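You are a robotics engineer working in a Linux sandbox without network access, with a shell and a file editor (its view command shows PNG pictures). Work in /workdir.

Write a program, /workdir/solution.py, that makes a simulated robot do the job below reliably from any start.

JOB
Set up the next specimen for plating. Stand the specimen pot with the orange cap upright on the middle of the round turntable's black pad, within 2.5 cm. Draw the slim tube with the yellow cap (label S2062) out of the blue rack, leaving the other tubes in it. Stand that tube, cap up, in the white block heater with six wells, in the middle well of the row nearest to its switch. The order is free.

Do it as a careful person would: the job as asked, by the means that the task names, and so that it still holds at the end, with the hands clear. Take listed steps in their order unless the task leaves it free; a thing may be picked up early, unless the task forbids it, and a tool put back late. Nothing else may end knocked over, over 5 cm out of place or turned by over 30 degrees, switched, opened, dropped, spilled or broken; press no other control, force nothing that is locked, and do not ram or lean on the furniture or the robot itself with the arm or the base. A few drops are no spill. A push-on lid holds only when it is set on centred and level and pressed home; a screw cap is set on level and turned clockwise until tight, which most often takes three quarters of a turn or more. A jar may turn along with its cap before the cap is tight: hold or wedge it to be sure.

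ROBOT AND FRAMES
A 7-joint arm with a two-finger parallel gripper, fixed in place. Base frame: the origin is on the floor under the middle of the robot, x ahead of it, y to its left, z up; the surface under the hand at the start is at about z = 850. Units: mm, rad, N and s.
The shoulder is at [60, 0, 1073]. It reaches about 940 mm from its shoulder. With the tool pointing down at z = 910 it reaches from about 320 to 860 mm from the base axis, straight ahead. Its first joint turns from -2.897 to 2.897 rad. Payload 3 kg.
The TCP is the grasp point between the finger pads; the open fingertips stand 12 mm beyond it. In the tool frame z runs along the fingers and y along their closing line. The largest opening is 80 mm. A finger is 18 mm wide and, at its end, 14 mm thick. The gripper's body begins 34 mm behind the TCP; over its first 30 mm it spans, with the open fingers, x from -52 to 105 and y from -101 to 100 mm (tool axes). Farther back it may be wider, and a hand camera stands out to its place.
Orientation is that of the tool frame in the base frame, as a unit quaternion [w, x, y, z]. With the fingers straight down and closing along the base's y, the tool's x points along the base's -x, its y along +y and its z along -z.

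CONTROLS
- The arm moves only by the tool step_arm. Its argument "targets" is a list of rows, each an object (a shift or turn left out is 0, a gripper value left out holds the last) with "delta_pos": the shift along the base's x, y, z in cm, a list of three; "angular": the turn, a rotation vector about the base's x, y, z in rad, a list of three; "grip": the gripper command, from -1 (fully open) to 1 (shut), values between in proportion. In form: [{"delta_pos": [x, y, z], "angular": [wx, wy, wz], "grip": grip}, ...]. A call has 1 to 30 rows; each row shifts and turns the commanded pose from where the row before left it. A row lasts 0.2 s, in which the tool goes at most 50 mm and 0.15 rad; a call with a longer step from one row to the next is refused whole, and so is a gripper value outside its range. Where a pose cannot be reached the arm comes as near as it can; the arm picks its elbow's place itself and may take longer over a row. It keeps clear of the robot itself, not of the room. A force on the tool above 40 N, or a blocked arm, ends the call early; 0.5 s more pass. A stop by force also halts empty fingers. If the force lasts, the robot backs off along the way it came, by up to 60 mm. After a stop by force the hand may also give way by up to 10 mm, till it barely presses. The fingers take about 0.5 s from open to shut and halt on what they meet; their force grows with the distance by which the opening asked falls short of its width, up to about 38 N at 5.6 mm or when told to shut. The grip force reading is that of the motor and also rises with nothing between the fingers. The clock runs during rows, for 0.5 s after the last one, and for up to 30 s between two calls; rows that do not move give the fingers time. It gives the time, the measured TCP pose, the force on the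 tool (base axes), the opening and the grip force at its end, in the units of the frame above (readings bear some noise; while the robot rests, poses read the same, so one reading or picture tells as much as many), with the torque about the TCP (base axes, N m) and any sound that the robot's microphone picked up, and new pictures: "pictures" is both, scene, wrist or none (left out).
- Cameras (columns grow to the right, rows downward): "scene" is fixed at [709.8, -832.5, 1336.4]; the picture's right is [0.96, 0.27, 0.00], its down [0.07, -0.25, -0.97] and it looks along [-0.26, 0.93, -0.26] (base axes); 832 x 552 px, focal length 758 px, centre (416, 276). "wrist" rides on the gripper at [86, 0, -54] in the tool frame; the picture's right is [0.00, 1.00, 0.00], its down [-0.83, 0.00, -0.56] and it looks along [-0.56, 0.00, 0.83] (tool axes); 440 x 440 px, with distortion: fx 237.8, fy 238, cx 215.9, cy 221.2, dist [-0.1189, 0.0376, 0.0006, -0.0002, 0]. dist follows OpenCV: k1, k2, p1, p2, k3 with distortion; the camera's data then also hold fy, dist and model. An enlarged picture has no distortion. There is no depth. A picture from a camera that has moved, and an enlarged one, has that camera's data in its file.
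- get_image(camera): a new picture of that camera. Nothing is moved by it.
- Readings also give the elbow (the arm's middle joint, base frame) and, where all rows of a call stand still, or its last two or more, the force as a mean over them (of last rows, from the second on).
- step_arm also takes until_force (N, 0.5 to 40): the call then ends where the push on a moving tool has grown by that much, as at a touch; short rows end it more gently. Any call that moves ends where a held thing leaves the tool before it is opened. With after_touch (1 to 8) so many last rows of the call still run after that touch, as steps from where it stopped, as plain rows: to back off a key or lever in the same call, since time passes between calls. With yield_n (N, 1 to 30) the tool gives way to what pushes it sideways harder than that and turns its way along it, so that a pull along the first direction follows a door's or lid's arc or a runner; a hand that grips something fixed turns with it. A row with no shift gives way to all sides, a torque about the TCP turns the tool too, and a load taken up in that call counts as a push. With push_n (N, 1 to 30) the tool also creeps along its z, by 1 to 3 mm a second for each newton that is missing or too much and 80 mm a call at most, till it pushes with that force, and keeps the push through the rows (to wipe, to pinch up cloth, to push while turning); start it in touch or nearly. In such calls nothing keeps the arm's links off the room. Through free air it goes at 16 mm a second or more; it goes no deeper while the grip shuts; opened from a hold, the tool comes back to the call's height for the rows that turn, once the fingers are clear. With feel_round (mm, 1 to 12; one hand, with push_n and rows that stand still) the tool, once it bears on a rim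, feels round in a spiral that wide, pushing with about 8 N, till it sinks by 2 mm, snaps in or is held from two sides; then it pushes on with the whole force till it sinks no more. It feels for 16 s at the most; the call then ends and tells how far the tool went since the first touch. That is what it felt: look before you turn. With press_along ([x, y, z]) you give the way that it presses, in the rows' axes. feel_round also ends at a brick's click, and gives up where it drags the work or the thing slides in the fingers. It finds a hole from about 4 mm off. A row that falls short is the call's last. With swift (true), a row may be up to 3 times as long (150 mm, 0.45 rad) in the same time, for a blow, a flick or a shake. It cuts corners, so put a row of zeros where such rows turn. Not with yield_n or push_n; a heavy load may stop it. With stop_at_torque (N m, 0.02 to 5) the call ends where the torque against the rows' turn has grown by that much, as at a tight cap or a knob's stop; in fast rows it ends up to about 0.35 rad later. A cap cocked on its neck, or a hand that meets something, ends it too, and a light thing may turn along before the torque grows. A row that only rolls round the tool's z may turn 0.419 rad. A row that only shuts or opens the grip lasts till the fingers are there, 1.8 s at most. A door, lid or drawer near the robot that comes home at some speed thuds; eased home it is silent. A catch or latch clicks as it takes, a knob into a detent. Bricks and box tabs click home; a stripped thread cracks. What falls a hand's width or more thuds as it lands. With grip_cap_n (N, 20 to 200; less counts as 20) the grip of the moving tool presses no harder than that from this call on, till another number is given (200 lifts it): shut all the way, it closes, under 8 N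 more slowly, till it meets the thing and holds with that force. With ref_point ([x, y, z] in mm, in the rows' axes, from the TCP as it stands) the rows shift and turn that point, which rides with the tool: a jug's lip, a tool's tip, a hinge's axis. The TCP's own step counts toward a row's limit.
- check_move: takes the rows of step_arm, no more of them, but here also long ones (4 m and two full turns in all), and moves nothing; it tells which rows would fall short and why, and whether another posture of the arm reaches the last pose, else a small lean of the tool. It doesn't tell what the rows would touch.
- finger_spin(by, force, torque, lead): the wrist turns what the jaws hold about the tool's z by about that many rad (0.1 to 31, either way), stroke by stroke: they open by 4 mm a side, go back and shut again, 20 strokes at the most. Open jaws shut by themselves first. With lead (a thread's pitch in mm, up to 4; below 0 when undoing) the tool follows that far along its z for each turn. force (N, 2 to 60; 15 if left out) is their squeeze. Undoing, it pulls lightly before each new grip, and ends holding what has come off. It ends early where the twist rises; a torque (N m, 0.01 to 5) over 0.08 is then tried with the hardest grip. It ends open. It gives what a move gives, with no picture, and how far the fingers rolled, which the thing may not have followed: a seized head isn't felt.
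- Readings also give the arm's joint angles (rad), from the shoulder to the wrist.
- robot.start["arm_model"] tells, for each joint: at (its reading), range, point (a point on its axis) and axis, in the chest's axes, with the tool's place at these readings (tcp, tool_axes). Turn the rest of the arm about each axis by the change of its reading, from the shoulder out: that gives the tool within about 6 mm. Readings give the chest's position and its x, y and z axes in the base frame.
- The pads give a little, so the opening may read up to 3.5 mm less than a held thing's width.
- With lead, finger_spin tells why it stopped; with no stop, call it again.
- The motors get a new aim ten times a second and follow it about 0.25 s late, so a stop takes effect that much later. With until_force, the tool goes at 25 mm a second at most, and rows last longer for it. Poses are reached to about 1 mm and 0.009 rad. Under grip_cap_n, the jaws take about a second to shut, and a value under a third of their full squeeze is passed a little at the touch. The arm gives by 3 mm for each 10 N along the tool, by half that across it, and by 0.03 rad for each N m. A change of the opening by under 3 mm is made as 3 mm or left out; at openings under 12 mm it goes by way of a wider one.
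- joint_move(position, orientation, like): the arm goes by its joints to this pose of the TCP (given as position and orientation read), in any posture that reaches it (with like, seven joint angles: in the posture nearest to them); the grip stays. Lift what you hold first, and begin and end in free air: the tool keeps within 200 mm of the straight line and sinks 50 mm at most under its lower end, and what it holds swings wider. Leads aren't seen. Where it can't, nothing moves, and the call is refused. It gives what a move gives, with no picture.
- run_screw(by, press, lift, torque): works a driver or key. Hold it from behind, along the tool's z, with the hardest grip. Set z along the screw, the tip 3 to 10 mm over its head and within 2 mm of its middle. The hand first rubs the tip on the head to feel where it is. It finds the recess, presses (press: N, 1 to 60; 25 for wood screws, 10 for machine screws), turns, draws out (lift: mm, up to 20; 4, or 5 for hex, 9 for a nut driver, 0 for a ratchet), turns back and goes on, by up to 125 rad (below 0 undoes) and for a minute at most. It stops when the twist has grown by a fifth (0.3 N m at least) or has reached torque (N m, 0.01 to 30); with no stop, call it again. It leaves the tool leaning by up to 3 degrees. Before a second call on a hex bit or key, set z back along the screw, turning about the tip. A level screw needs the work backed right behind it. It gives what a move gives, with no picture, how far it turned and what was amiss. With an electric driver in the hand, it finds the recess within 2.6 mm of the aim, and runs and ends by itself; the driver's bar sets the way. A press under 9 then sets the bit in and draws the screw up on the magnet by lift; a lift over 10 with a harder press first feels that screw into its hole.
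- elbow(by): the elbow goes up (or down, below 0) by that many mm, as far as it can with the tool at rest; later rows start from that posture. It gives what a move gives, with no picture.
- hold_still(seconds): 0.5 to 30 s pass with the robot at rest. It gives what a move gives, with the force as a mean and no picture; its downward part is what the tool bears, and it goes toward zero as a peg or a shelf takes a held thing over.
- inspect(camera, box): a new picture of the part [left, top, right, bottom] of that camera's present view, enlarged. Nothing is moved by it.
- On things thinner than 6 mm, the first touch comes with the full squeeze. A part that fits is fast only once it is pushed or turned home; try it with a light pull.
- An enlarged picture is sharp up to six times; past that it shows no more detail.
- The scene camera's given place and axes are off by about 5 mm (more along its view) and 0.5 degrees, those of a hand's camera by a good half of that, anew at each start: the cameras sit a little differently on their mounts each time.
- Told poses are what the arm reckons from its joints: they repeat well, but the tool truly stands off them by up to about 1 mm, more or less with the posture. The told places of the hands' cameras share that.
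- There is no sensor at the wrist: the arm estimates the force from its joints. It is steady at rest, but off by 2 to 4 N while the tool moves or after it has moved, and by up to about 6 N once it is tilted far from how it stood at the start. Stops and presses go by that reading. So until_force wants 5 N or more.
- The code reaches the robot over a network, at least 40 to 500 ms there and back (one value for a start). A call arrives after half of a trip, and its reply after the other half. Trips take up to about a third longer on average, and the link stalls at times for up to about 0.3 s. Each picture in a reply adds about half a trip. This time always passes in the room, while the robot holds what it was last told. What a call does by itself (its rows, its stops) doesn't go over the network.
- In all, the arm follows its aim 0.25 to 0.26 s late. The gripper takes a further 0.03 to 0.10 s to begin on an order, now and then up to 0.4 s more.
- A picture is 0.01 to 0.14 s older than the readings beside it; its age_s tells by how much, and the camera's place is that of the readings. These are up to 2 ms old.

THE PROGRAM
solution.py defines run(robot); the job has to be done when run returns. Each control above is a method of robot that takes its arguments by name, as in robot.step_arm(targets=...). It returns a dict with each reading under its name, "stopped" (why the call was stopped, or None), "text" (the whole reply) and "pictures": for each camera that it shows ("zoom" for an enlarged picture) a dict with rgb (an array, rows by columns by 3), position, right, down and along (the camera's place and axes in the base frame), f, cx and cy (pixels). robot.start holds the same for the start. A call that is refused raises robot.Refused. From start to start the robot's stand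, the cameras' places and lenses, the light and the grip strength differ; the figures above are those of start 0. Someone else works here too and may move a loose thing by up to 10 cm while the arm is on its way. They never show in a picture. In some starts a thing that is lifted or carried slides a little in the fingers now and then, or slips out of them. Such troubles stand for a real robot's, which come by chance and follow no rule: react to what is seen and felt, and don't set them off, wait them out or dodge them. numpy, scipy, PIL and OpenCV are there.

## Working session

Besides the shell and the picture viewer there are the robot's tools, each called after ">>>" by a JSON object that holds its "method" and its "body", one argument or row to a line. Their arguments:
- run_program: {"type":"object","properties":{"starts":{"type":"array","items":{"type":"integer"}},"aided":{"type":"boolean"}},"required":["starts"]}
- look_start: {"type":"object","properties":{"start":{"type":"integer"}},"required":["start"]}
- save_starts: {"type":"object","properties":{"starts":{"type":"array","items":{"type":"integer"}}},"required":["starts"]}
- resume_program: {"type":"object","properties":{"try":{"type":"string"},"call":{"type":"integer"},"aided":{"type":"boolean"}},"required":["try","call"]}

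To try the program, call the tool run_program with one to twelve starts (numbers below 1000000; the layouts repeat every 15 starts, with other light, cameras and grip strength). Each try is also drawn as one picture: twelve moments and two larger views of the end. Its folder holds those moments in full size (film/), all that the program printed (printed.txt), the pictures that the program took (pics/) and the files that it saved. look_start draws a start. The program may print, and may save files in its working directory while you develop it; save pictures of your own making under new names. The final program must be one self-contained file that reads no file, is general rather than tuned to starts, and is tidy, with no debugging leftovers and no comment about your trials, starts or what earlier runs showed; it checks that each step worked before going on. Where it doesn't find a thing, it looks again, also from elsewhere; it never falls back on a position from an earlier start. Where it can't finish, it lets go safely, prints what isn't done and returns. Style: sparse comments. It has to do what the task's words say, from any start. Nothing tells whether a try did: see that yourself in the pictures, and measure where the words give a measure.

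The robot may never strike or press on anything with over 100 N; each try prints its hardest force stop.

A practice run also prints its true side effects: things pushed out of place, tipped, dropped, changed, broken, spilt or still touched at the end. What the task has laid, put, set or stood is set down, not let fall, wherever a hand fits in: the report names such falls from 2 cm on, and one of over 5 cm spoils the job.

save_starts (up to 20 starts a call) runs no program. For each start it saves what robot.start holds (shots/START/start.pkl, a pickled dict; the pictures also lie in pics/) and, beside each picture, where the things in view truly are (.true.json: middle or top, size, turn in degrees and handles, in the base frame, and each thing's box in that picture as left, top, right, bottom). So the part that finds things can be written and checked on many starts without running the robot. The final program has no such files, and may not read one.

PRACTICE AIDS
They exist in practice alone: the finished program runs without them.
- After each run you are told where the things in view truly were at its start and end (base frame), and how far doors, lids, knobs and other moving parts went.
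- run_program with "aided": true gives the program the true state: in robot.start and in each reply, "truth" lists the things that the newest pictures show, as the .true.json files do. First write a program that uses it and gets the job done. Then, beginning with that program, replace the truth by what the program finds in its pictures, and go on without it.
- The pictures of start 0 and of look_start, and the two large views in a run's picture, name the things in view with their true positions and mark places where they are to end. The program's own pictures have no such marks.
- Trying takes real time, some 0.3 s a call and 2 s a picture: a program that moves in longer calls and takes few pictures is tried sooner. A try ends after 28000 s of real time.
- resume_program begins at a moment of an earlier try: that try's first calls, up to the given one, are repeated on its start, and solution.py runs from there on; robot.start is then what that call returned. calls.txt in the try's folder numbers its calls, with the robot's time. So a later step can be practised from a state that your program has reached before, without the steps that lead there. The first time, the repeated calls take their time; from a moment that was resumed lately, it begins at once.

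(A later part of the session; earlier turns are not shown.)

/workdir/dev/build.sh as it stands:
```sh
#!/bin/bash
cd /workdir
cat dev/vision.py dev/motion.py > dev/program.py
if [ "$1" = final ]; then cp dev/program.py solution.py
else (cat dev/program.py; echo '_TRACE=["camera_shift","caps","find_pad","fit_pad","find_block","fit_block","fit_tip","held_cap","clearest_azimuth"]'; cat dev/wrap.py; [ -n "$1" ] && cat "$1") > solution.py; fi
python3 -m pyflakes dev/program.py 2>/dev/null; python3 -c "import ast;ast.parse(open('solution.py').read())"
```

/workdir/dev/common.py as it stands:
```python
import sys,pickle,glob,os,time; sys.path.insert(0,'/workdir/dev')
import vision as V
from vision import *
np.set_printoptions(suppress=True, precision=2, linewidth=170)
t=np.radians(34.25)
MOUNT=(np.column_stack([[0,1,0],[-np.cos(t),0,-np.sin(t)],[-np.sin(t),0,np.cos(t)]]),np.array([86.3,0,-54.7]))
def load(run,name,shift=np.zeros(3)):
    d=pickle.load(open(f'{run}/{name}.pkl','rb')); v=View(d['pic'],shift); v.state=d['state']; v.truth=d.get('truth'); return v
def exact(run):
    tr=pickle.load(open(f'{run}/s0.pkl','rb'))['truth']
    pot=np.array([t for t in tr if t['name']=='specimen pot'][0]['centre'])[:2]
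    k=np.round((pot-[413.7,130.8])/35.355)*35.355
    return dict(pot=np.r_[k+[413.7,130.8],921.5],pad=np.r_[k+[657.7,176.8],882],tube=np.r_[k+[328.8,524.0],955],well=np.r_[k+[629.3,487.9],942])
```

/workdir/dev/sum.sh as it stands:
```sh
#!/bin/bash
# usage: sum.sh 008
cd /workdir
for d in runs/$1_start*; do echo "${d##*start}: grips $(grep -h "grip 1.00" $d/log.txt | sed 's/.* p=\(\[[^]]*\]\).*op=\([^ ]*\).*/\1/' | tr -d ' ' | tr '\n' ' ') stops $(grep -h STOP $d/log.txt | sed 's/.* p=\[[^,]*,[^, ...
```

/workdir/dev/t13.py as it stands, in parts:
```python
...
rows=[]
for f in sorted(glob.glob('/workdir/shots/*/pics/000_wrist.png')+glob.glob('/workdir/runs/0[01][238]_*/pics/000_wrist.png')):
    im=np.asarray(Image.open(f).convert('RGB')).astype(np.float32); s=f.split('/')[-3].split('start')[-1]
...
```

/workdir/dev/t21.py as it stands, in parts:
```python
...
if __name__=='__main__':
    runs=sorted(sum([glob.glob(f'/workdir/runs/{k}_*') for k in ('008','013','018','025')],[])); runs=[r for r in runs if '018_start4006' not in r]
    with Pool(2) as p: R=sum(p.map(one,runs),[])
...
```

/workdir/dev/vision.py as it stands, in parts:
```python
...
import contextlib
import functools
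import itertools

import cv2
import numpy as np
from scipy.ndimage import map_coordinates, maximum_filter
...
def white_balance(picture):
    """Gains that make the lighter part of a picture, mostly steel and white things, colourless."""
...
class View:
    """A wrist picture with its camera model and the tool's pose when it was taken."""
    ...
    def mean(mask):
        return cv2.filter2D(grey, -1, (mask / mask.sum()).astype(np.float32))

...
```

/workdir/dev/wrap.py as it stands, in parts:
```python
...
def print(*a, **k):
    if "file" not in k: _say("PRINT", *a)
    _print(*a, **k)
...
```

>>> {"method": "save_starts", "body": {
  "starts": [7080,7081,7082,7083,7084,7085,7086,7087,7088,7089,7090,7091,7092,7093,7094,7095,7096,7097,7098,7099]
}}

```text
shots/7080: start.pkl, pics/000_scene.true.json, pics/000_wrist.true.json
shots/7081: start.pkl, pics/000_scene.true.json, pics/000_wrist.true.json
shots/7082: start.pkl, pics/000_scene.true.json, pics/000_wrist.true.json
shots/7083: start.pkl, pics/000_scene.true.json, pics/000_wrist.true.json
shots/7084: start.pkl, pics/000_scene.true.json, pics/000_wrist.true.json
shots/7085: start.pkl, pics/000_scene.true.json, pics/000_wrist.true.json
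shots/7086: start.pkl, pics/000_scene.true.json, pics/000_wrist.true.json
shots/7087: start.pkl, pics/000_scene.true.json, pics/000_wrist.true.json
shots/7088: start.pkl, pics/000_scene.true.json, pics/000_wrist.true.json
shots/7089: start.pkl, pics/000_scene.true.json, pics/000_wrist.true.json
shots/7090: start.pkl, pics/000_scene.true.json, pics/000_wrist.true.json
shots/7091: start.pkl, pics/000_scene.true.json, pics/000_wrist.true.json
shots/7092: start.pkl, pics/000_scene.true.json, pics/000_wrist.true.json
shots/7093: start.pkl, pics/000_scene.true.json, pics/000_wrist.true.json
shots/7094: start.pkl, pics/000_scene.true.json, pics/000_wrist.true.json
shots/7095: start.pkl, pics/000_scene.true.json, pics/000_wrist.true.json
shots/7096: start.pkl, pics/000_scene.true.json, pics/000_wrist.true.json
shots/7097: start.pkl, pics/000_scene.true.json, pics/000_wrist.true.json
shots/7098: start.pkl, pics/000_scene.true.json, pics/000_wrist.true.json
shots/7099: start.pkl, pics/000_scene.true.json, pics/000_wrist.true.json
```

>>> {"method": "save_starts", "body": {
  "starts": [7100,7101,7102,7103,7104,7105,7106,7107,7108,7109,7110,7111,7112,7113,7114,7115,7116,7117,7118,7119]
}}

```text
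shots/7100: start.pkl, pics/000_scene.true.json, pics/000_wrist.true.json
shots/7101: start.pkl, pics/000_scene.true.json, pics/000_wrist.true.json
shots/7102: start.pkl, pics/000_scene.true.json, pics/000_wrist.true.json
shots/7103: start.pkl, pics/000_scene.true.json, pics/000_wrist.true.json
shots/7104: start.pkl, pics/000_scene.true.json, pics/000_wrist.true.json
shots/7105: start.pkl, pics/000_scene.true.json, pics/000_wrist.true.json
shots/7106: start.pkl, pics/000_scene.true.json, pics/000_wrist.true.json
shots/7107: start.pkl, pics/000_scene.true.json, pics/000_wrist.true.json
shots/7108: start.pkl, pics/000_scene.true.json, pics/000_wrist.true.json
shots/7109: start.pkl, pics/000_scene.true.json, pics/000_wrist.true.json
shots/7110: start.pkl, pics/000_scene.true.json, pics/000_wrist.true.json
shots/7111: start.pkl, pics/000_scene.true.json, pics/000_wrist.true.json
shots/7112: start.pkl, pics/000_scene.true.json, pics/000_wrist.true.json
shots/7113: start.pkl, pics/000_scene.true.json, pics/000_wrist.true.json
shots/7114: start.pkl, pics/000_scene.true.json, pics/000_wrist.true.json
shots/7115: start.pkl, pics/000_scene.true.json, pics/000_wrist.true.json
shots/7116: start.pkl, pics/000_scene.true.json, pics/000_wrist.true.json
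shots/7117: start.pkl, pics/000_scene.true.json, pics/000_wrist.true.json
shots/7118: start.pkl, pics/000_scene.true.json, pics/000_wrist.true.json
shots/7119: start.pkl, pics/000_scene.true.json, pics/000_wrist.true.json
```

>>> {"method": "save_starts", "body": {
  "starts": [7120,7121,7122,7123,7124,7125,7126,7127,7128,7129,7130,7131,7132,7133,7134,7135,7136,7137,7138,7139]
}}

```text
shots/7120: start.pkl, pics/000_scene.true.json, pics/000_wrist.true.json
shots/7121: start.pkl, pics/000_scene.true.json, pics/000_wrist.true.json
shots/7122: start.pkl, pics/000_scene.true.json, pics/000_wrist.true.json
shots/7123: start.pkl, pics/000_scene.true.json, pics/000_wrist.true.json
shots/7124: start.pkl, pics/000_scene.true.json, pics/000_wrist.true.json
shots/7125: start.pkl, pics/000_scene.true.json, pics/000_wrist.true.json
shots/7126: start.pkl, pics/000_scene.true.json, pics/000_wrist.true.json
shots/7127: start.pkl, pics/000_scene.true.json, pics/000_wrist.true.json
shots/7128: start.pkl, pics/000_scene.true.json, pics/000_wrist.true.json
shots/7129: start.pkl, pics/000_scene.true.json, pics/000_wrist.true.json
shots/7130: start.pkl, pics/000_scene.true.json, pics/000_wrist.true.json
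shots/7131: start.pkl, pics/000_scene.true.json, pics/000_wrist.true.json
shots/7132: start.pkl, pics/000_scene.true.json, pics/000_wrist.true.json
shots/7133: start.pkl, pics/000_scene.true.json, pics/000_wrist.true.json
shots/7134: start.pkl, pics/000_scene.true.json, pics/000_wrist.true.json
shots/7135: start.pkl, pics/000_scene.true.json, pics/000_wrist.true.json
shots/7136: start.pkl, pics/000_scene.true.json, pics/000_wrist.true.json
shots/7137: start.pkl, pics/000_scene.true.json, pics/000_wrist.true.json
shots/7138: start.pkl, pics/000_scene.true.json, pics/000_wrist.true.json
shots/7139: start.pkl, pics/000_scene.true.json, pics/000_wrist.true.json
```

>>> {"method": "save_starts", "body": {
  "starts": [7140,7141,7142,7143,7144,7145,7146,7147,7148,7149,7150,7151,7152,7153,7154,7155,7156,7157,7158,7159]
}}

```text
shots/7140: start.pkl, pics/000_scene.true.json, pics/000_wrist.true.json
shots/7141: start.pkl, pics/000_scene.true.json, pics/000_wrist.true.json
shots/7142: start.pkl, pics/000_scene.true.json, pics/000_wrist.true.json
shots/7143: start.pkl, pics/000_scene.true.json, pics/000_wrist.true.json
shots/7144: start.pkl, pics/000_scene.true.json, pics/000_wrist.true.json
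shots/7145: start.pkl, pics/000_scene.true.json, pics/000_wrist.true.json
shots/7146: start.pkl, pics/000_scene.true.json, pics/000_wrist.true.json
shots/7147: start.pkl, pics/000_scene.true.json, pics/000_wrist.true.json
shots/7148: start.pkl, pics/000_scene.true.json, pics/000_wrist.true.json
shots/7149: start.pkl, pics/000_scene.true.json, pics/000_wrist.true.json
shots/7150: start.pkl, pics/000_scene.true.json, pics/000_wrist.true.json
shots/7151: start.pkl, pics/000_scene.true.json, pics/000_wrist.true.json
shots/7152: start.pkl, pics/000_scene.true.json, pics/000_wrist.true.json
shots/7153: start.pkl, pics/000_scene.true.json, pics/000_wrist.true.json
shots/7154: start.pkl, pics/000_scene.true.json, pics/000_wrist.true.json
shots/7155: start.pkl, pics/000_scene.true.json, pics/000_wrist.true.json
shots/7156: start.pkl, pics/000_scene.true.json, pics/000_wrist.true.json
shots/7157: start.pkl, pics/000_scene.true.json, pics/000_wrist.true.json
shots/7158: start.pkl, pics/000_scene.true.json, pics/000_wrist.true.json
shots/7159: start.pkl, pics/000_scene.true.json, pics/000_wrist.true.json
```

```bash
cd /workdir/dev && sed -i "s#/workdir/runs/0\[01\]\[238\]_\*#/workdir/runs/0[01][238]_*#" t13.py && python3 t13.py && python3 - <<'E'
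import pickle,glob,numpy as np
L=[]
for f in sorted(glob.glob('/workdir/shots/*/start.pkl')):
    d=pickle.load(open(f,'rb')); p=d['pictures']['wrist']; L.append((f.split('/')[3],p['f'],p['cx'],p['cy'],*p.get('dist',[0]*5)[:2],*d['position'],p['rgb'].shape[0],p['rgb'].shape[1]))
A=np.array([l[1:] for l in L]); np.set_printoptions(suppress=True,precision=2,linewidth=150); print(len(A),A.min(0),A.max(0),sep='\n')
E
```

```text
341
r/g med 1.00 low 105:0.88 7121:0.90 7148:0.91 7008:0.92 high 7037:1.08 5110:1.08 7123:1.11 4006:1.28
b/g med 0.98 low 4006:0.83 7158:0.89 5110:0.89 7159:0.90 high 105:1.07 7079:1.07 7034:1.08 7066:1.08
mean med 114.42 low 5060:65.52 5005:74.84 5087:82.91 7108:84.80 high 300:150.41 5061:155.42 4008:159.61 7042:177.76
body med 123.33 low 5060:61.00 5084:62.83 5003:75.67 7081:78.00 high 7118:175.00 5116:175.67 100:179.00 7042:185.67
noise med 1.22 low 5046:0.52 5050:0.53 7128:0.53 103:0.53 high 5085:13.50 7053:13.63 13:16.45 5002:16.60
sharp med 1.75 low 4011:0.97 5060:0.98 200:1.00 4009:1.01 high 308:2.83 5113:2.90 7078:3.01 205:3.02
295
[ 237.8   215.9   221.2    -0.12    0.04   40.4  -104.2  1110.2   440.    440.  ]
[ 237.8   215.9   221.2    -0.12    0.04  555.5   535.   1219.8   440.    440.  ]
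```

View /workdir/v/a.png

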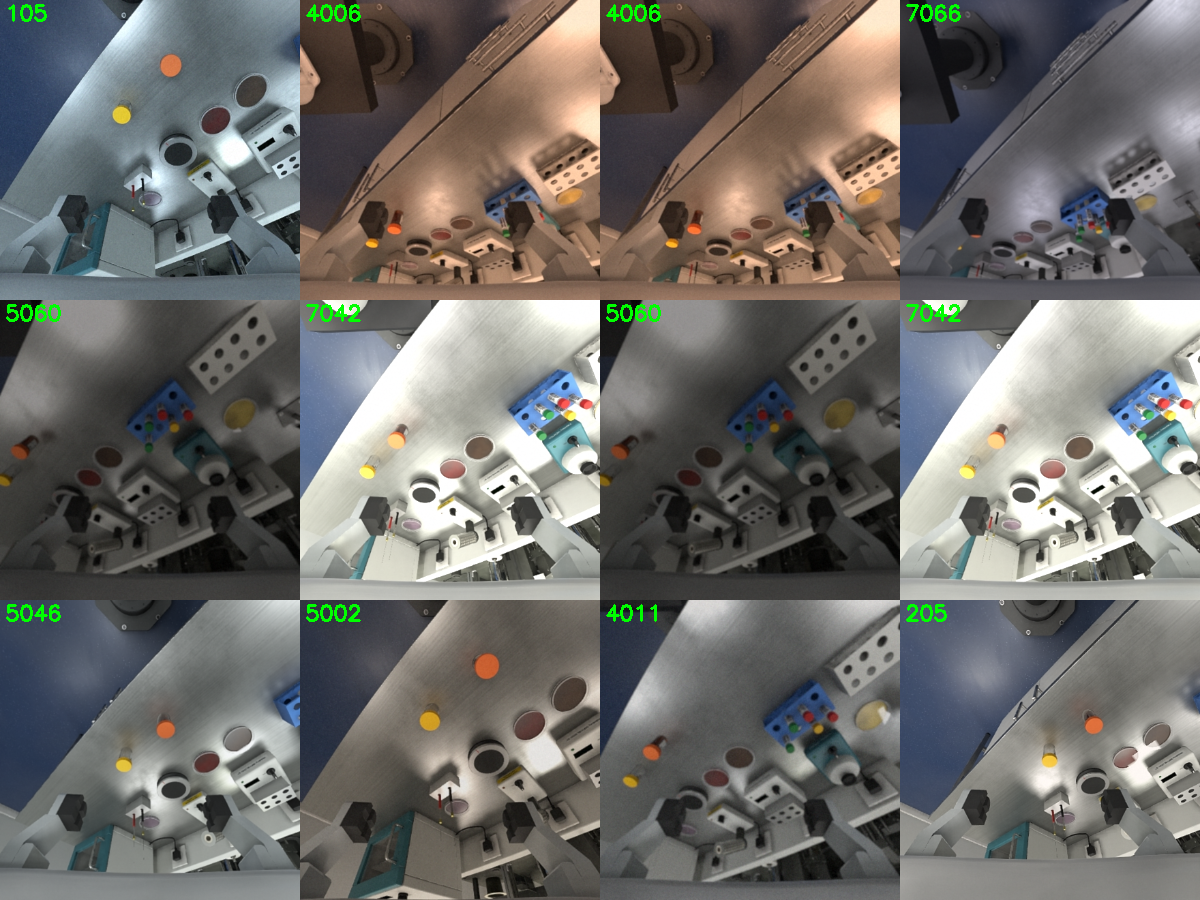

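```bash
cd /workdir/dev && cat > t22.py <<'E'
from common import *
from PIL import Image
rows=[]
for f in sorted(glob.glob('/workdir/shots/*/pics/000_wrist.png')):
    im=np.asarray(Image.open(f).convert('RGB')); s=f.split('/')[-3]
    for k in (1.0,1.35):
        im2=np.minimum(im*k,255).astype(np.uint8)
        body=np.median(im[430:438,120:320].reshape(-1,3),0)*white_balance({'rgb':im2})
        rows.append((k,s,body/body.mean()))
for k in (1.0,1.35):
    a=sorted([r for r in rows if r[0]==k],key=lambda r:-np.ptp(r[2]))
    print(k,[(r[1],r[2]) for r in a[:6]])
E
python3 t22.py; ./build.sh
```

```text
1.0 [('5082', array([0.97, 0.99, 1.04])), ('7053', array([0.97, 0.99, 1.03])), ('5074', array([0.98, 0.99, 1.03])), ('5003', array([0.98, 0.99, 1.03])), ('7033', array([0.98, 0.99, 1.03])), ('7121', array([0.98, 0.99, 1.03]))]
1.35 [('5082', array([0.97, 0.99, 1.04])), ('7053', array([0.98, 0.99, 1.03])), ('5074', array([0.98, 0.99, 1.03])), ('5003', array([0.98, 0.99, 1.03])), ('7033', array([0.98, 0.99, 1.03])), ('7121', array([0.98, 0.99, 1.03]))]
```

>>> {"method": "run_program", "body": {
  "starts": [7042,7118,7123,7066,5005,5025]
}}

```text
start 7042: the program ran to its end; ended at 129 s after 87 calls; force stops 0; side effects: none; picture: runs/035_start7042/film.png
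truly, at the start (base frame, mm): specimen pot middle [414.0, 131.0, 884.0], turned 135.0 degrees; turntable's pad top [658.0, 177.0, 882.0], turned 135.0 degrees; sample tube middle [329.0, 524.0, 903.0], turned -32.0 degrees; block heater's middle front well top [629.0, 488.0, 900.0], turned 135.0 degrees; tube cap middle [329.0, 473.0, 948.0], turned -54.0 degrees; pot cap middle [414.0, 131.0, 915.0], turned 135.0 degrees; tube cap middle [380.0, 473.0, 948.0], turned -21.0 degrees; tube cap middle [303.0, 499.0, 948.0], turned -65.0 degrees; tube cap middle [329.0, 524.0, 948.0], turned -32.0 degrees; sample tube middle [329.0, 473.0, 903.0], turned -54.0 degrees; sample tube middle [380.0, 473.0, 903.0], turned -21.0 degrees; tube cap middle [303.0, 549.0, 948.0], turned -43.0 degrees; sample tube middle [303.0, 499.0, 903.0], turned -65.0 degrees; petri dish lid middle [474.0, 354.0, 861.0], turned -20.0 degrees; chocolate agar dish middle [474.0, 354.0, 857.0], turned -20.0 degrees; blue tube rack middle [329.0, 499.0, 875.0], turned -45.0 degrees
truly, at the end (base frame, mm): specimen pot middle [658.0, 177.0, 916.0], turned 131.0 degrees; turntable's pad top [658.0, 177.0, 882.0], turned 135.0 degrees; sample tube middle [630.0, 488.0, 949.0], turned 10.0 degrees; block heater's middle front well top [629.0, 488.0, 900.0], turned 135.0 degrees; pot cap middle [658.0, 177.0, 947.0], turned 131.0 degrees; wire loop middle [749.0, 73.0, 960.0], turned 135.0 degrees; turntable disc middle [658.0, 177.0, 877.0], turned to -0.1 degrees (shut 0.0, open 360.0); wire loop middle [780.0, 42.0, 960.0], turned 135.0 degrees; pot cap middle [520.0, 25.0, 915.0], turned 135.0 degrees; plate turntable middle [658.0, 177.0, 860.0], turned -45.0 degrees; steriliser switch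 middle [732.0, 279.0, 897.0], turned to 0.0 degrees (shut 0.0, open 90.0); petri dish lid middle [559.0, 276.0, 861.0], turned -45.0 degrees; specimen pot middle [520.0, 25.0, 884.0], turned 135.0 degrees; blood agar dish middle [559.0, 276.0, 857.0], turned -45.0 degrees; loop stand middle [760.0, 53.0, 872.0], turned -45.0 degrees; loop steriliser middle [778.0, 311.0, 936.0], turned -45.0 degrees
truly, parts that move: block heater switch turns from 0 (shut) to 90 (open) degrees: 0 at the start, 0 to 0 on the way, 0 at the end; mixer cup slides from 0 (shut) to 4 (open) mm: -0 at the start, -0 to -0 on the way, -0 at the end; steriliser switch turns from 0 (shut) to 90 (open) degrees: 0 at the start, 0 to 0 on the way, 0 at the end; vortex mixer switch turns from 0 (shut) to 90 (open) degrees: 0 at the start, 0 to 0 on the way, 0 at the end; turntable disc turns from 0 (shut) to 360 (open) degrees: 0 at the start, -0.1 to 0 on the way, -0.1 at the end
Done.

start 7118: the program ran to its end; ended at 120 s after 89 calls; force stops 0; side effects: none; picture: runs/035_start7118/film.png
truly, at the start (base frame, mm): specimen pot middle [484.0, 272.0, 884.0], turned 135.0 degrees; turntable's pad top [728.0, 318.0, 882.0], turned 135.0 degrees; sample tube middle [400.0, 665.0, 903.0], turned -32.0 degrees; block heater's middle front well top [700.0, 629.0, 900.0], turned 135.0 degrees; pot cap middle [484.0, 272.0, 915.0], turned 135.0 degrees; tube cap middle [400.0, 614.0, 948.0], turned -54.0 degrees; tube cap middle [374.0, 640.0, 948.0], turned -65.0 degrees; tube cap middle [450.0, 614.0, 948.0], turned -21.0 degrees; sample tube middle [400.0, 614.0, 903.0], turned -54.0 degrees; tube cap middle [400.0, 665.0, 948.0], turned -32.0 degrees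; sample tube middle [374.0, 640.0, 903.0], turned -65.0 degrees; tube cap middle [374.0, 691.0, 948.0], turned -43.0 degrees; sample tube middle [450.0, 614.0, 903.0], turned -21.0 degrees; blue tube rack middle [400.0, 640.0, 875.0], turned -45.0 degrees; petri dish lid middle [544.0, 495.0, 861.0], turned -20.0 degrees; sample tube middle [374.0, 691.0, 903.0], turned -43.0 degrees
truly, at the end (base frame, mm): specimen pot middle [729.0, 318.0, 916.0], turned 128.0 degrees; turntable's pad top [728.0, 318.0, 882.0], turned 135.0 degrees; sample tube middle [700.0, 630.0, 949.0], turned 13.0 degrees; block heater's middle front well top [700.0, 629.0, 900.0], turned 135.0 degrees; pot cap middle [729.0, 318.0, 947.0], turned 128.0 degrees; wire loop middle [820.0, 215.0, 960.0], turned 135.0 degrees; turntable disc middle [728.0, 318.0, 877.0], turned to -0.3 degrees (shut 0.0, open 360.0); wire loop middle [851.0, 183.0, 960.0], turned 135.0 degrees; pot cap middle [590.0, 166.0, 915.0], turned 135.0 degrees; plate turntable middle [728.0, 318.0, 860.0], turned -45.0 degrees; steriliser switch middle [803.0, 421.0, 897.0], turned to 0.0 degrees (shut 0.0, open 90.0); petri dish lid middle [629.0, 417.0, 861.0], turned -45.0 degrees; specimen pot middle [590.0, 166.0, 884.0], turned 135.0 degrees; blood agar dish middle [629.0, 417.0, 857.0], turned -45.0 degrees; loop stand middle [831.0, 194.0, 872.0], turned -45.0 degrees; loop steriliser middle [849.0, 453.0, 936.0], turned -45.0 degrees
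truly, parts that move: block heater switch turns from 0 (shut) to 90 (open) degrees: 0 at the start, 0 to 0 on the way, 0 at the end; mixer cup slides from 0 (shut) to 4 (open) mm: -0 at the start, -0 to -0 on the way, -0 at the end; steriliser switch turns from 0 (shut) to 90 (open) degrees: 0 at the start, 0 to 0 on the way, 0 at the end; vortex mixer switch turns from 0 (shut) to 90 (open) degrees: 0 at the start, 0 to 0 on the way, 0 at the end; turntable disc turns from 0 (shut) to 360 (open) degrees: 0 at the start, -0.3 to 0 on the way, -0.3 at the end
Done.

start 7123: the program ran to its end; ended at 107 s after 89 calls; force stops 0; side effects: none; picture: runs/035_start7123/film.png
truly, at the start (base frame, mm): specimen pot middle [484.0, 131.0, 884.0], turned 135.0 degrees; turntable's pad top [728.0, 177.0, 882.0], turned 135.0 degrees; sample tube middle [400.0, 524.0, 903.0], turned -32.0 degrees; block heater's middle front well top [700.0, 488.0, 900.0], turned 135.0 degrees; pot cap middle [590.0, 25.0, 915.0], turned 135.0 degrees; specimen pot middle [590.0, 25.0, 884.0], turned 135.0 degrees; pot cap middle [484.0, 131.0, 915.0], turned 135.0 degrees; wire loop middle [820.0, 73.0, 960.0], turned 135.0 degrees; turntable disc middle [728.0, 177.0, 877.0], turned to 0.0 degrees (shut 0.0, open 360.0); wire loop middle [851.0, 42.0, 960.0], turned 135.0 degrees; plate turntable middle [728.0, 177.0, 860.0], turned -45.0 degrees; loop stand middle [831.0, 53.0, 872.0], turned -45.0 degrees; petri dish lid middle [629.0, 276.0, 861.0], turned -45.0 degrees; blood agar dish middle [629.0, 276.0, 857.0], turned -45.0 degrees; petri dish lid middle [544.0, 354.0, 861.0], turned -20.0 degrees; steriliser switch middle [803.0, 279.0, 897.0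], turned to 0.0 degrees (shut 0.0, open 90.0)
truly, at the end (base frame, mm): specimen pot middle [729.0, 177.0, 916.0], turned 133.0 degrees; turntable's pad top [728.0, 177.0, 882.0], turned 134.0 degrees; sample tube middle [700.0, 488.0, 949.0], turned 6.0 degrees; block heater's middle front well top [700.0, 488.0, 900.0], turned 135.0 degrees; pot cap middle [729.0, 177.0, 947.0], turned 133.0 degrees; wire loop middle [820.0, 73.0, 960.0], turned 135.0 degrees; turntable disc middle [728.0, 177.0, 877.0], turned to -0.5 degrees (shut 0.0, open 360.0); wire loop middle [851.0, 42.0, 960.0], turned 135.0 degrees; pot cap middle [590.0, 25.0, 915.0], turned 135.0 degrees; plate turntable middle [728.0, 177.0, 860.0], turned -45.0 degrees; steriliser switch middle [803.0, 279.0, 897.0], turned to 0.0 degrees (shut 0.0, open 90.0); petri dish lid middle [629.0, 276.0, 861.0], turned -45.0 degrees; specimen pot middle [590.0, 25.0, 884.0], turned 135.0 degrees; blood agar dish middle [629.0, 276.0, 857.0], turned -45.0 degrees; loop stand middle [831.0, 53.0, 872.0], turned -45.0 degrees; loop steriliser middle [849.0, 311.0, 936.0], turned -45.0 degrees
truly, parts that move: turntable disc turns from 0 (shut) to 360 (open) degrees: 0 at the start, -0.5 to 0 on the way, -0.5 at the end; steriliser switch turns from 0 (shut) to 90 (open) degrees: 0 at the start, 0 to 0 on the way, 0 at the end; block heater switch turns from 0 (shut) to 90 (open) degrees: 0 at the start, 0 to 0 on the way, 0 at the end; mixer cup slides from 0 (shut) to 4 (open) mm: -0 at the start, -0 to -0 on the way, -0 at the end; vortex mixer switch turns from 0 (shut) to 90 (open) degrees: 0 at the start, 0 to 0 on the way, 0 at the end
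Done.

start 7066: the program ran to its end; ended at 114 s after 87 calls; force stops 0; side effects: none; picture: runs/035_start7066/film.png
truly, at the start (base frame, mm): specimen pot middle [484.0, 272.0, 884.0], turned 135.0 degrees; turntable's pad top [728.0, 318.0, 882.0], turned 135.0 degrees; sample tube middle [400.0, 665.0, 903.0], turned -32.0 degrees; block heater's middle front well top [700.0, 629.0, 900.0], turned 135.0 degrees; tube cap middle [374.0, 640.0, 948.0], turned -65.0 degrees; tube cap middle [400.0, 614.0, 948.0], turned -54.0 degrees; tube cap middle [374.0, 691.0, 948.0], turned -43.0 degrees; sample tube middle [374.0, 640.0, 903.0], turned -65.0 degrees; tube cap middle [400.0, 665.0, 948.0], turned -32.0 degrees; white tube rack middle [265.0, 774.0, 875.0], turned -45.0 degrees; sample tube middle [400.0, 614.0, 903.0], turned -54.0 degrees; sample tube middle [374.0, 691.0, 903.0], turned -43.0 degrees
truly, at the end (base frame, mm): specimen pot middle [729.0, 318.0, 916.0], turned 128.0 degrees; turntable's pad top [728.0, 318.0, 882.0], turned 135.0 degrees; sample tube middle [700.0, 630.0, 949.0], turned 14.0 degrees; block heater's middle front well top [700.0, 629.0, 900.0], turned 135.0 degrees; pot cap middle [729.0, 318.0, 947.0], turned 128.0 degrees; wire loop middle [820.0, 215.0, 960.0], turned 135.0 degrees; turntable disc middle [728.0, 318.0, 877.0], turned to -0.3 degrees (shut 0.0, open 360.0); wire loop middle [851.0, 183.0, 960.0], turned 135.0 degrees; pot cap middle [590.0, 166.0, 915.0], turned 135.0 degrees; plate turntable middle [728.0, 318.0, 860.0], turned -45.0 degrees; steriliser switch middle [803.0, 421.0, 897.0], turned to 0.0 degrees (shut 0.0, open 90.0); petri dish lid middle [629.0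, 417.0, 861.0], turned -45.0 degrees; specimen pot middle [590.0, 166.0, 884.0], turned 135.0 degrees; blood agar dish middle [629.0, 417.0, 857.0], turned -45.0 degrees; loop stand middle [831.0, 194.0, 872.0], turned -45.0 degrees; loop steriliser middle [849.0, 453.0, 936.0], turned -45.0 degrees
truly, parts that move: block heater switch turns from 0 (shut) to 90 (open) degrees: 0 at the start, 0 to 0 on the way, 0 at the end; mixer cup slides from 0 (shut) to 4 (open) mm: -0 at the start, -0 to -0 on the way, -0 at the end; steriliser switch turns from 0 (shut) to 90 (open) degrees: 0 at the start, 0 to 0 on the way, 0 at the end; vortex mixer switch turns from 0 (shut) to 90 (open) degrees: 0 at the start, 0 to 0 on the way, 0 at the end; turntable disc turns from 0 (shut) to 360 (open) degrees: 0 at the start, -0.3 to 0 on the way, -0.3 at the end
Done.

start 5005: the program ran to its end; ended at 111 s after 91 calls; force stops 0; side effects: none; picture: runs/035_start5005/film.png
truly, at the start (base frame, mm): specimen pot middle [449.0, 166.0, 884.0], turned 135.0 degrees; turntable's pad top [693.0, 212.0, 882.0], turned 135.0 degrees; sample tube middle [364.0, 559.0, 903.0], turned -32.0 degrees; pot cap middle [555.0, 60.0, 915.0], turned 135.0 degrees; specimen pot middle [555.0, 60.0, 884.0], turned 135.0 degrees; pot cap middle [449.0, 166.0, 915.0], turned 135.0 degrees
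truly, at the end (base frame, mm): specimen pot middle [693.0, 211.0, 916.0], turned 130.0 degrees; turntable's pad top [693.0, 212.0, 882.0], turned 135.0 degrees; sample tube middle [664.0, 524.0, 949.0], turned 9.0 degrees; block heater's middle front well top [665.0, 523.0, 900.0], turned 135.0 degrees; pot cap middle [693.0, 211.0, 947.0], turned 130.0 degrees; wire loop middle [784.0, 108.0, 960.0], turned 135.0 degrees; turntable disc middle [693.0, 212.0, 877.0], turned to -0.2 degrees (shut 0.0, open 360.0); wire loop middle [816.0, 77.0, 960.0], turned 135.0 degrees; pot cap middle [555.0, 60.0, 915.0], turned 135.0 degrees; plate turntable middle [693.0, 212.0, 860.0], turned -45.0 degrees; steriliser switch middle [767.0, 315.0, 897.0], turned to 0.0 degrees (shut 0.0, open 90.0); petri dish lid middle [594.0, 311.0, 861.0], turned -45.0 degrees; specimen pot middle [555.0, 60.0, 884.0], turned 135.0 degrees; blood agar dish middle [594.0, 311.0, 857.0], turned -45.0 degrees; loop stand middle [795.0, 88.0, 872.0], turned -45.0 degrees; loop steriliser middle [813.0, 346.0, 936.0], turned -45.0 degrees
truly, parts that move: turntable disc turns from 0 (shut) to 360 (open) degrees: 0 at the start, -0.2 to 0 on the way, -0.2 at the end; steriliser switch turns from 0 (shut) to 90 (open) degrees: 0 at the start, 0 to 0 on the way, 0 at the end; block heater switch turns from 0 (shut) to 90 (open) degrees: 0 at the start, 0 to 0 on the way, 0 at the end; mixer cup slides from 0 (shut) to 4 (open) mm: -0 at the start, -0 to -0 on the way, -0 at the end; vortex mixer switch turns from 0 (shut) to 90 (open) degrees: 0 at the start, 0 to 0 on the way, 0 at the end
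Done.

start 5025: the program ran to its end; ended at 125 s after 93 calls; force stops 0; side effects: none; picture: runs/035_start5025/film.png
truly, at the start (base frame, mm): specimen pot middle [414.0, 131.0, 884.0], turned 135.0 degrees; turntable's pad top [658.0, 177.0, 882.0], turned 135.0 degrees; sample tube middle [329.0, 524.0, 903.0], turned -32.0 degrees; block heater's middle front well top [629.0, 488.0, 900.0], turned 135.0 degrees; pot cap middle [520.0, 25.0, 915.0], turned 135.0 degrees; pot cap middle [414.0, 131.0, 915.0], turned 135.0 degrees; specimen pot middle [520.0, 25.0, 884.0], turned 135.0 degrees; wire loop middle [749.0, 73.0, 960.0], turned 135.0 degrees; turntable disc middle [658.0, 177.0, 877.0], turned to 0.0 degrees (shut 0.0, open 360.0); plate turntable middle [658.0, 177.0, 860.0], turned -45.0 degrees; petri dish lid middle [559.0, 276.0, 861.0], turned -45.0 degrees; wire loop middle [780.0, 42.0, 960.0], turned 135.0 degrees; blood agar dish middle [559.0, 276.0, 857.0], turned -45.0 degrees; loop stand middle [760.0, 53.0, 872.0], turned -45.0 degrees; petri dish lid middle [474.0, 354.0, 861.0], turned -20.0 degrees
truly, at the end (base frame, mm): specimen pot middle [656.0, 176.0, 916.0], turned 131.0 degrees; turntable's pad top [658.0, 177.0, 882.0], turned 135.0 degrees; sample tube middle [629.0, 488.0, 949.0], turned 10.0 degrees; block heater's middle front well top [629.0, 488.0, 900.0], turned 135.0 degrees; pot cap middle [656.0, 176.0, 947.0], turned 131.0 degrees; wire loop middle [749.0, 73.0, 960.0], turned 135.0 degrees; turntable disc middle [658.0, 177.0, 877.0], turned to -0.4 degrees (shut 0.0, open 360.0); wire loop middle [780.0, 42.0, 960.0], turned 135.0 degrees; pot cap middle [520.0, 25.0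, 915.0], turned 135.0 degrees; plate turntable middle [658.0, 177.0, 860.0], turned -45.0 degrees; steriliser switch middle [732.0, 279.0, 897.0], turned to 0.0 degrees (shut 0.0, open 90.0); petri dish lid middle [559.0, 276.0, 861.0], turned -45.0 degrees; specimen pot middle [520.0, 25.0, 884.0], turned 135.0 degrees; blood agar dish middle [559.0, 276.0, 857.0], turned -45.0 degrees; loop stand middle [760.0, 53.0, 872.0], turned -45.0 degrees; loop steriliser middle [778.0, 311.0, 936.0], turned -45.0 degrees
truly, parts that move: turntable disc turns from 0 (shut) to 360 (open) degrees: 0 at the start, -0.4 to 0 on the way, -0.4 at the end; steriliser switch turns from 0 (shut) to 90 (open) degrees: 0 at the start, 0 to 0 on the way, 0 at the end; block heater switch turns from 0 (shut) to 90 (open) degrees: 0 at the start, 0 to 0 on the way, 0 at the end; mixer cup slides from 0 (shut) to 4 (open) mm: -0 at the start, -0 to -0 on the way, -0 at the end; vortex mixer switch turns from 0 (shut) to 90 (open) degrees: 0 at the start, 0 to 0 on the way, 0 at the end
Done.
```

```bash
cd /workdir && dev/sum.sh 035 && cd dev && python3 - <<'E'
s=open('common.py').read()
s=s.replace("v=View(d['pic'],shift);","v=View(d['pic'],shift,gains(run));").replace("def load(","""import functools
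from PIL import Image
@functools.cache
def gains(run): return white_balance({'rgb':np.asarray(Image.open(f'{run}/pics/000_wrist.png').convert('RGB'))})
def load(""")
open('common.py','w').write(s)
E
python3 t12.py 025 035 | cut -c1-150; sed -i "s/for k in ('008','013','018','025')/for k in ('035',)/" t21.py; python3 t21.py | grep -v "^   (" 
```

```text
5005: grips [364.5,559.7,952.2] [448.9,166.1,892.7]  stops 998.2 925.0  jm=10 tips=3/0 cal=1 ref=0
5025: grips [329.8,523.6,951.9] [413.8,131.6,889.9]  stops 997.6 921.9  jm=10 tips=4/0 cal=1 ref=0
7042: grips [330.0,524.1,951.9] [414.3,130.7,892.1]  stops 924.7  jm=9 tips=2/0 cal=1 ref=0
7066: grips [400.5,665.7,951.9] [484.0,271.7,892.8]  stops 997.7 925.1  jm=10 tips=1/0 cal=1 ref=0
7118: grips [401.0,665.4,951.8] [482.8,271.9,893.8]  stops 997.8 925.8  jm=10 tips=2/0 cal=1 ref=0
7123: grips [400.2,524.6,952.6] [483.2,130.8,893.4]  stops 998.3 925.6  jm=10 tips=2/0 cal=1 ref=0
cal 12 med 1.00 0.75(25/4006:1) 0.75(35/7066:1) 0.75(35/7118:1)
orange least0.4 z920 dz-30 12 med 0.50 0.50(25/4006:26) 0.50(25/5060:27) 0.50(35/5005:27)
orange least0.4 z940 dz-30 12 med 0.95 0.50(25/5060:30) 0.71(35/7118:29) 0.74(25/5118:29)
orange least0.6 z920 dz150 12 med 1.00 0.97(25/4006:22) 0.99(25/5060:23) 0.99(35/7066:21)
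orange least0.6 z920 dz240 12 med 1.00 1.00(25/4006:21) 1.00(25/5060:22) 1.00(25/5061:21)
orange least0.6 z920 dz270 12 med 1.00 0.81(25/5110:4) 0.89(35/7066:3) 0.96(35/7118:3)
orange least0.6 z920 dz30 12 med 1.00 1.00(25/4006:25) 1.00(25/5060:26) 1.00(25/5061:25)
orange least0.6 z920 dz60 12 med 1.00 1.00(25/4006:24) 1.00(25/5060:25) 1.00(25/5061:24)
orange least0.6 z940 dz60 12 med 1.00 0.99(35/5025:32) 1.00(25/4006:30) 1.00(25/5060:31)
orange least0.7 z940 dz210 14 med 1.00 0.75(35/5005:21) 0.81(25/5110:20) 1.00(25/4006:35)
orange none 13 med 0.58 0.71(35/7123:20) 0.70(35/5025:22) 0.68(35/7042:19)
pad0.5 z940 False 12 med 0.80 0.74(35/5025:30) 0.78(35/7042:27) 0.79(25/4006:28)
pad0.5 z980 False 12 med 0.87 0.82(25/5060:28) 0.84(35/5025:29) 0.86(25/5061:27)
pad0.7 z1140 False 24 med 1.00 1.00(25/4006:19) 1.00(25/4006:34) 1.00(25/5060:20)
pad0.7 z1140 True 29 med 0.37 0.48(25/5061:18) 0.46(35/7042:33) 0.46(35/5005:35)
pad0.7 z1180 False 12 med 1.00 1.00(25/4006:4) 1.00(25/5060:4) 1.00(25/5061:3)
pad0.7 z1180 True 16 med 0.36 0.51(25/5110:3) 0.49(25/4006:3) 0.48(35/7066:3)
tip 26 med 1.00 0.95(35/5025:15) 0.98(35/7042:14) 1.00(25/4006:15)
yellow least0.5 z1040 dz0 26 med 0.91 0.85(35/7118:16) 0.87(25/5061:15) 0.87(35/7066:15)
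yellow least0.5 z1060 dz0 12 med 0.90 0.86(35/7118:14) 0.87(35/7123:14) 0.87(35/7042:13)
yellow least0.6 z1000 dz0 12 med 1.00 1.00(25/4006:17) 1.00(25/5060:18) 1.00(25/5061:16)
yellow least0.6 z1000 dz150 12 med 1.00 1.00(35/7118:33) 1.00(25/4006:33) 1.00(25/5060:34)
yellow least0.6 z1000 dz60 12 med 1.00 1.00(25/4006:18) 1.00(25/5060:19) 1.00(25/5061:17)
yellow least0.6 z940 dz0 12 med 0.94 0.90(35/5005:13) 0.90(35/5025:13) 0.92(35/7118:13)
yellow least0.6 z940 dz120 12 med 1.00 0.97(35/5005:10) 0.99(35/7066:10) 1.00(25/4006:10)
yellow least0.6 z940 dz210 12 med 1.00 1.00(25/4006:8) 1.00(25/5060:8) 1.00(25/5061:7)
yellow least0.6 z940 dz240 12 med 1.00 1.00(25/4006:3) 1.00(25/5060:3) 1.00(25/5061:3)
yellow least0.6 z940 dz30 12 med 1.00 0.95(25/5118:12) 0.96(35/5005:12) 0.96(35/7118:12)
yellow least0.6 z940 dz60 12 med 1.00 1.00(25/4006:11) 1.00(25/5060:11) 1.00(25/5061:10)
yellow none 17 med 0.00 0.25(35/7123:3) 0.25(35/5005:3) 0.25(25/5113:3)
o 56 [[16.97 17.   18.16 31.19 31.28]
 [ 0.47  0.47  0.71  0.75  0.76]
 [ 0.56  0.57  0.83  1.    1.  ]]
  b/g [0.51 0.52 0.57 0.69 0.69]
y 46 [[41.31 41.5  44.35 60.   60.  ]
 [ 0.61  0.61  0.84  0.9   0.9 ]
 [ 0.37  0.42  0.78  1.    1.  ]]
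  b/g [0.13 0.14 0.2  0.39 0.39]
```

```bash
cd /workdir && dev/build.sh final && md5sum solution.py && wc -l solution.py && awk 'length>120' solution.py | wc -l && grep -n "open(\|pickle\|truth\|imwrite" solution.py; grep -n "#" solution.py
```

```text
bc106cb26ade86843b64270887d3ee56  solution.py
822 solution.py
0
12:# Lengths in mm, angles in degrees.
20:# Places on the heater: from the block's middle, away from the switch side and to the left.
23:# In the tool frame: the corner of a finger's rubber pad (y from its face), and the camera's told place.
29:TUBE_TILT, TUBE_GRIP, TUBE_OPENING = 36, 3.0, 28.0  # grip: below the cap's top
30:POT_GRIP, POT_OPENING = 43.0, 64.0  # grip: above the foot
33:TOUCH = 6.0  # N
35:SWEEP = [(580, (15, 45, 75)), (700, (10, 35, 60)), (400, (10, 45, 80)), (530, (-15, 105))]  # radius, bearings
61:# ---------------------------------------------------------------- pictures
184:# ---------------------------------------------------------------- things
389:# ---------------------------------------------------------------- arm
531:# ---------------------------------------------------------------- the job
```

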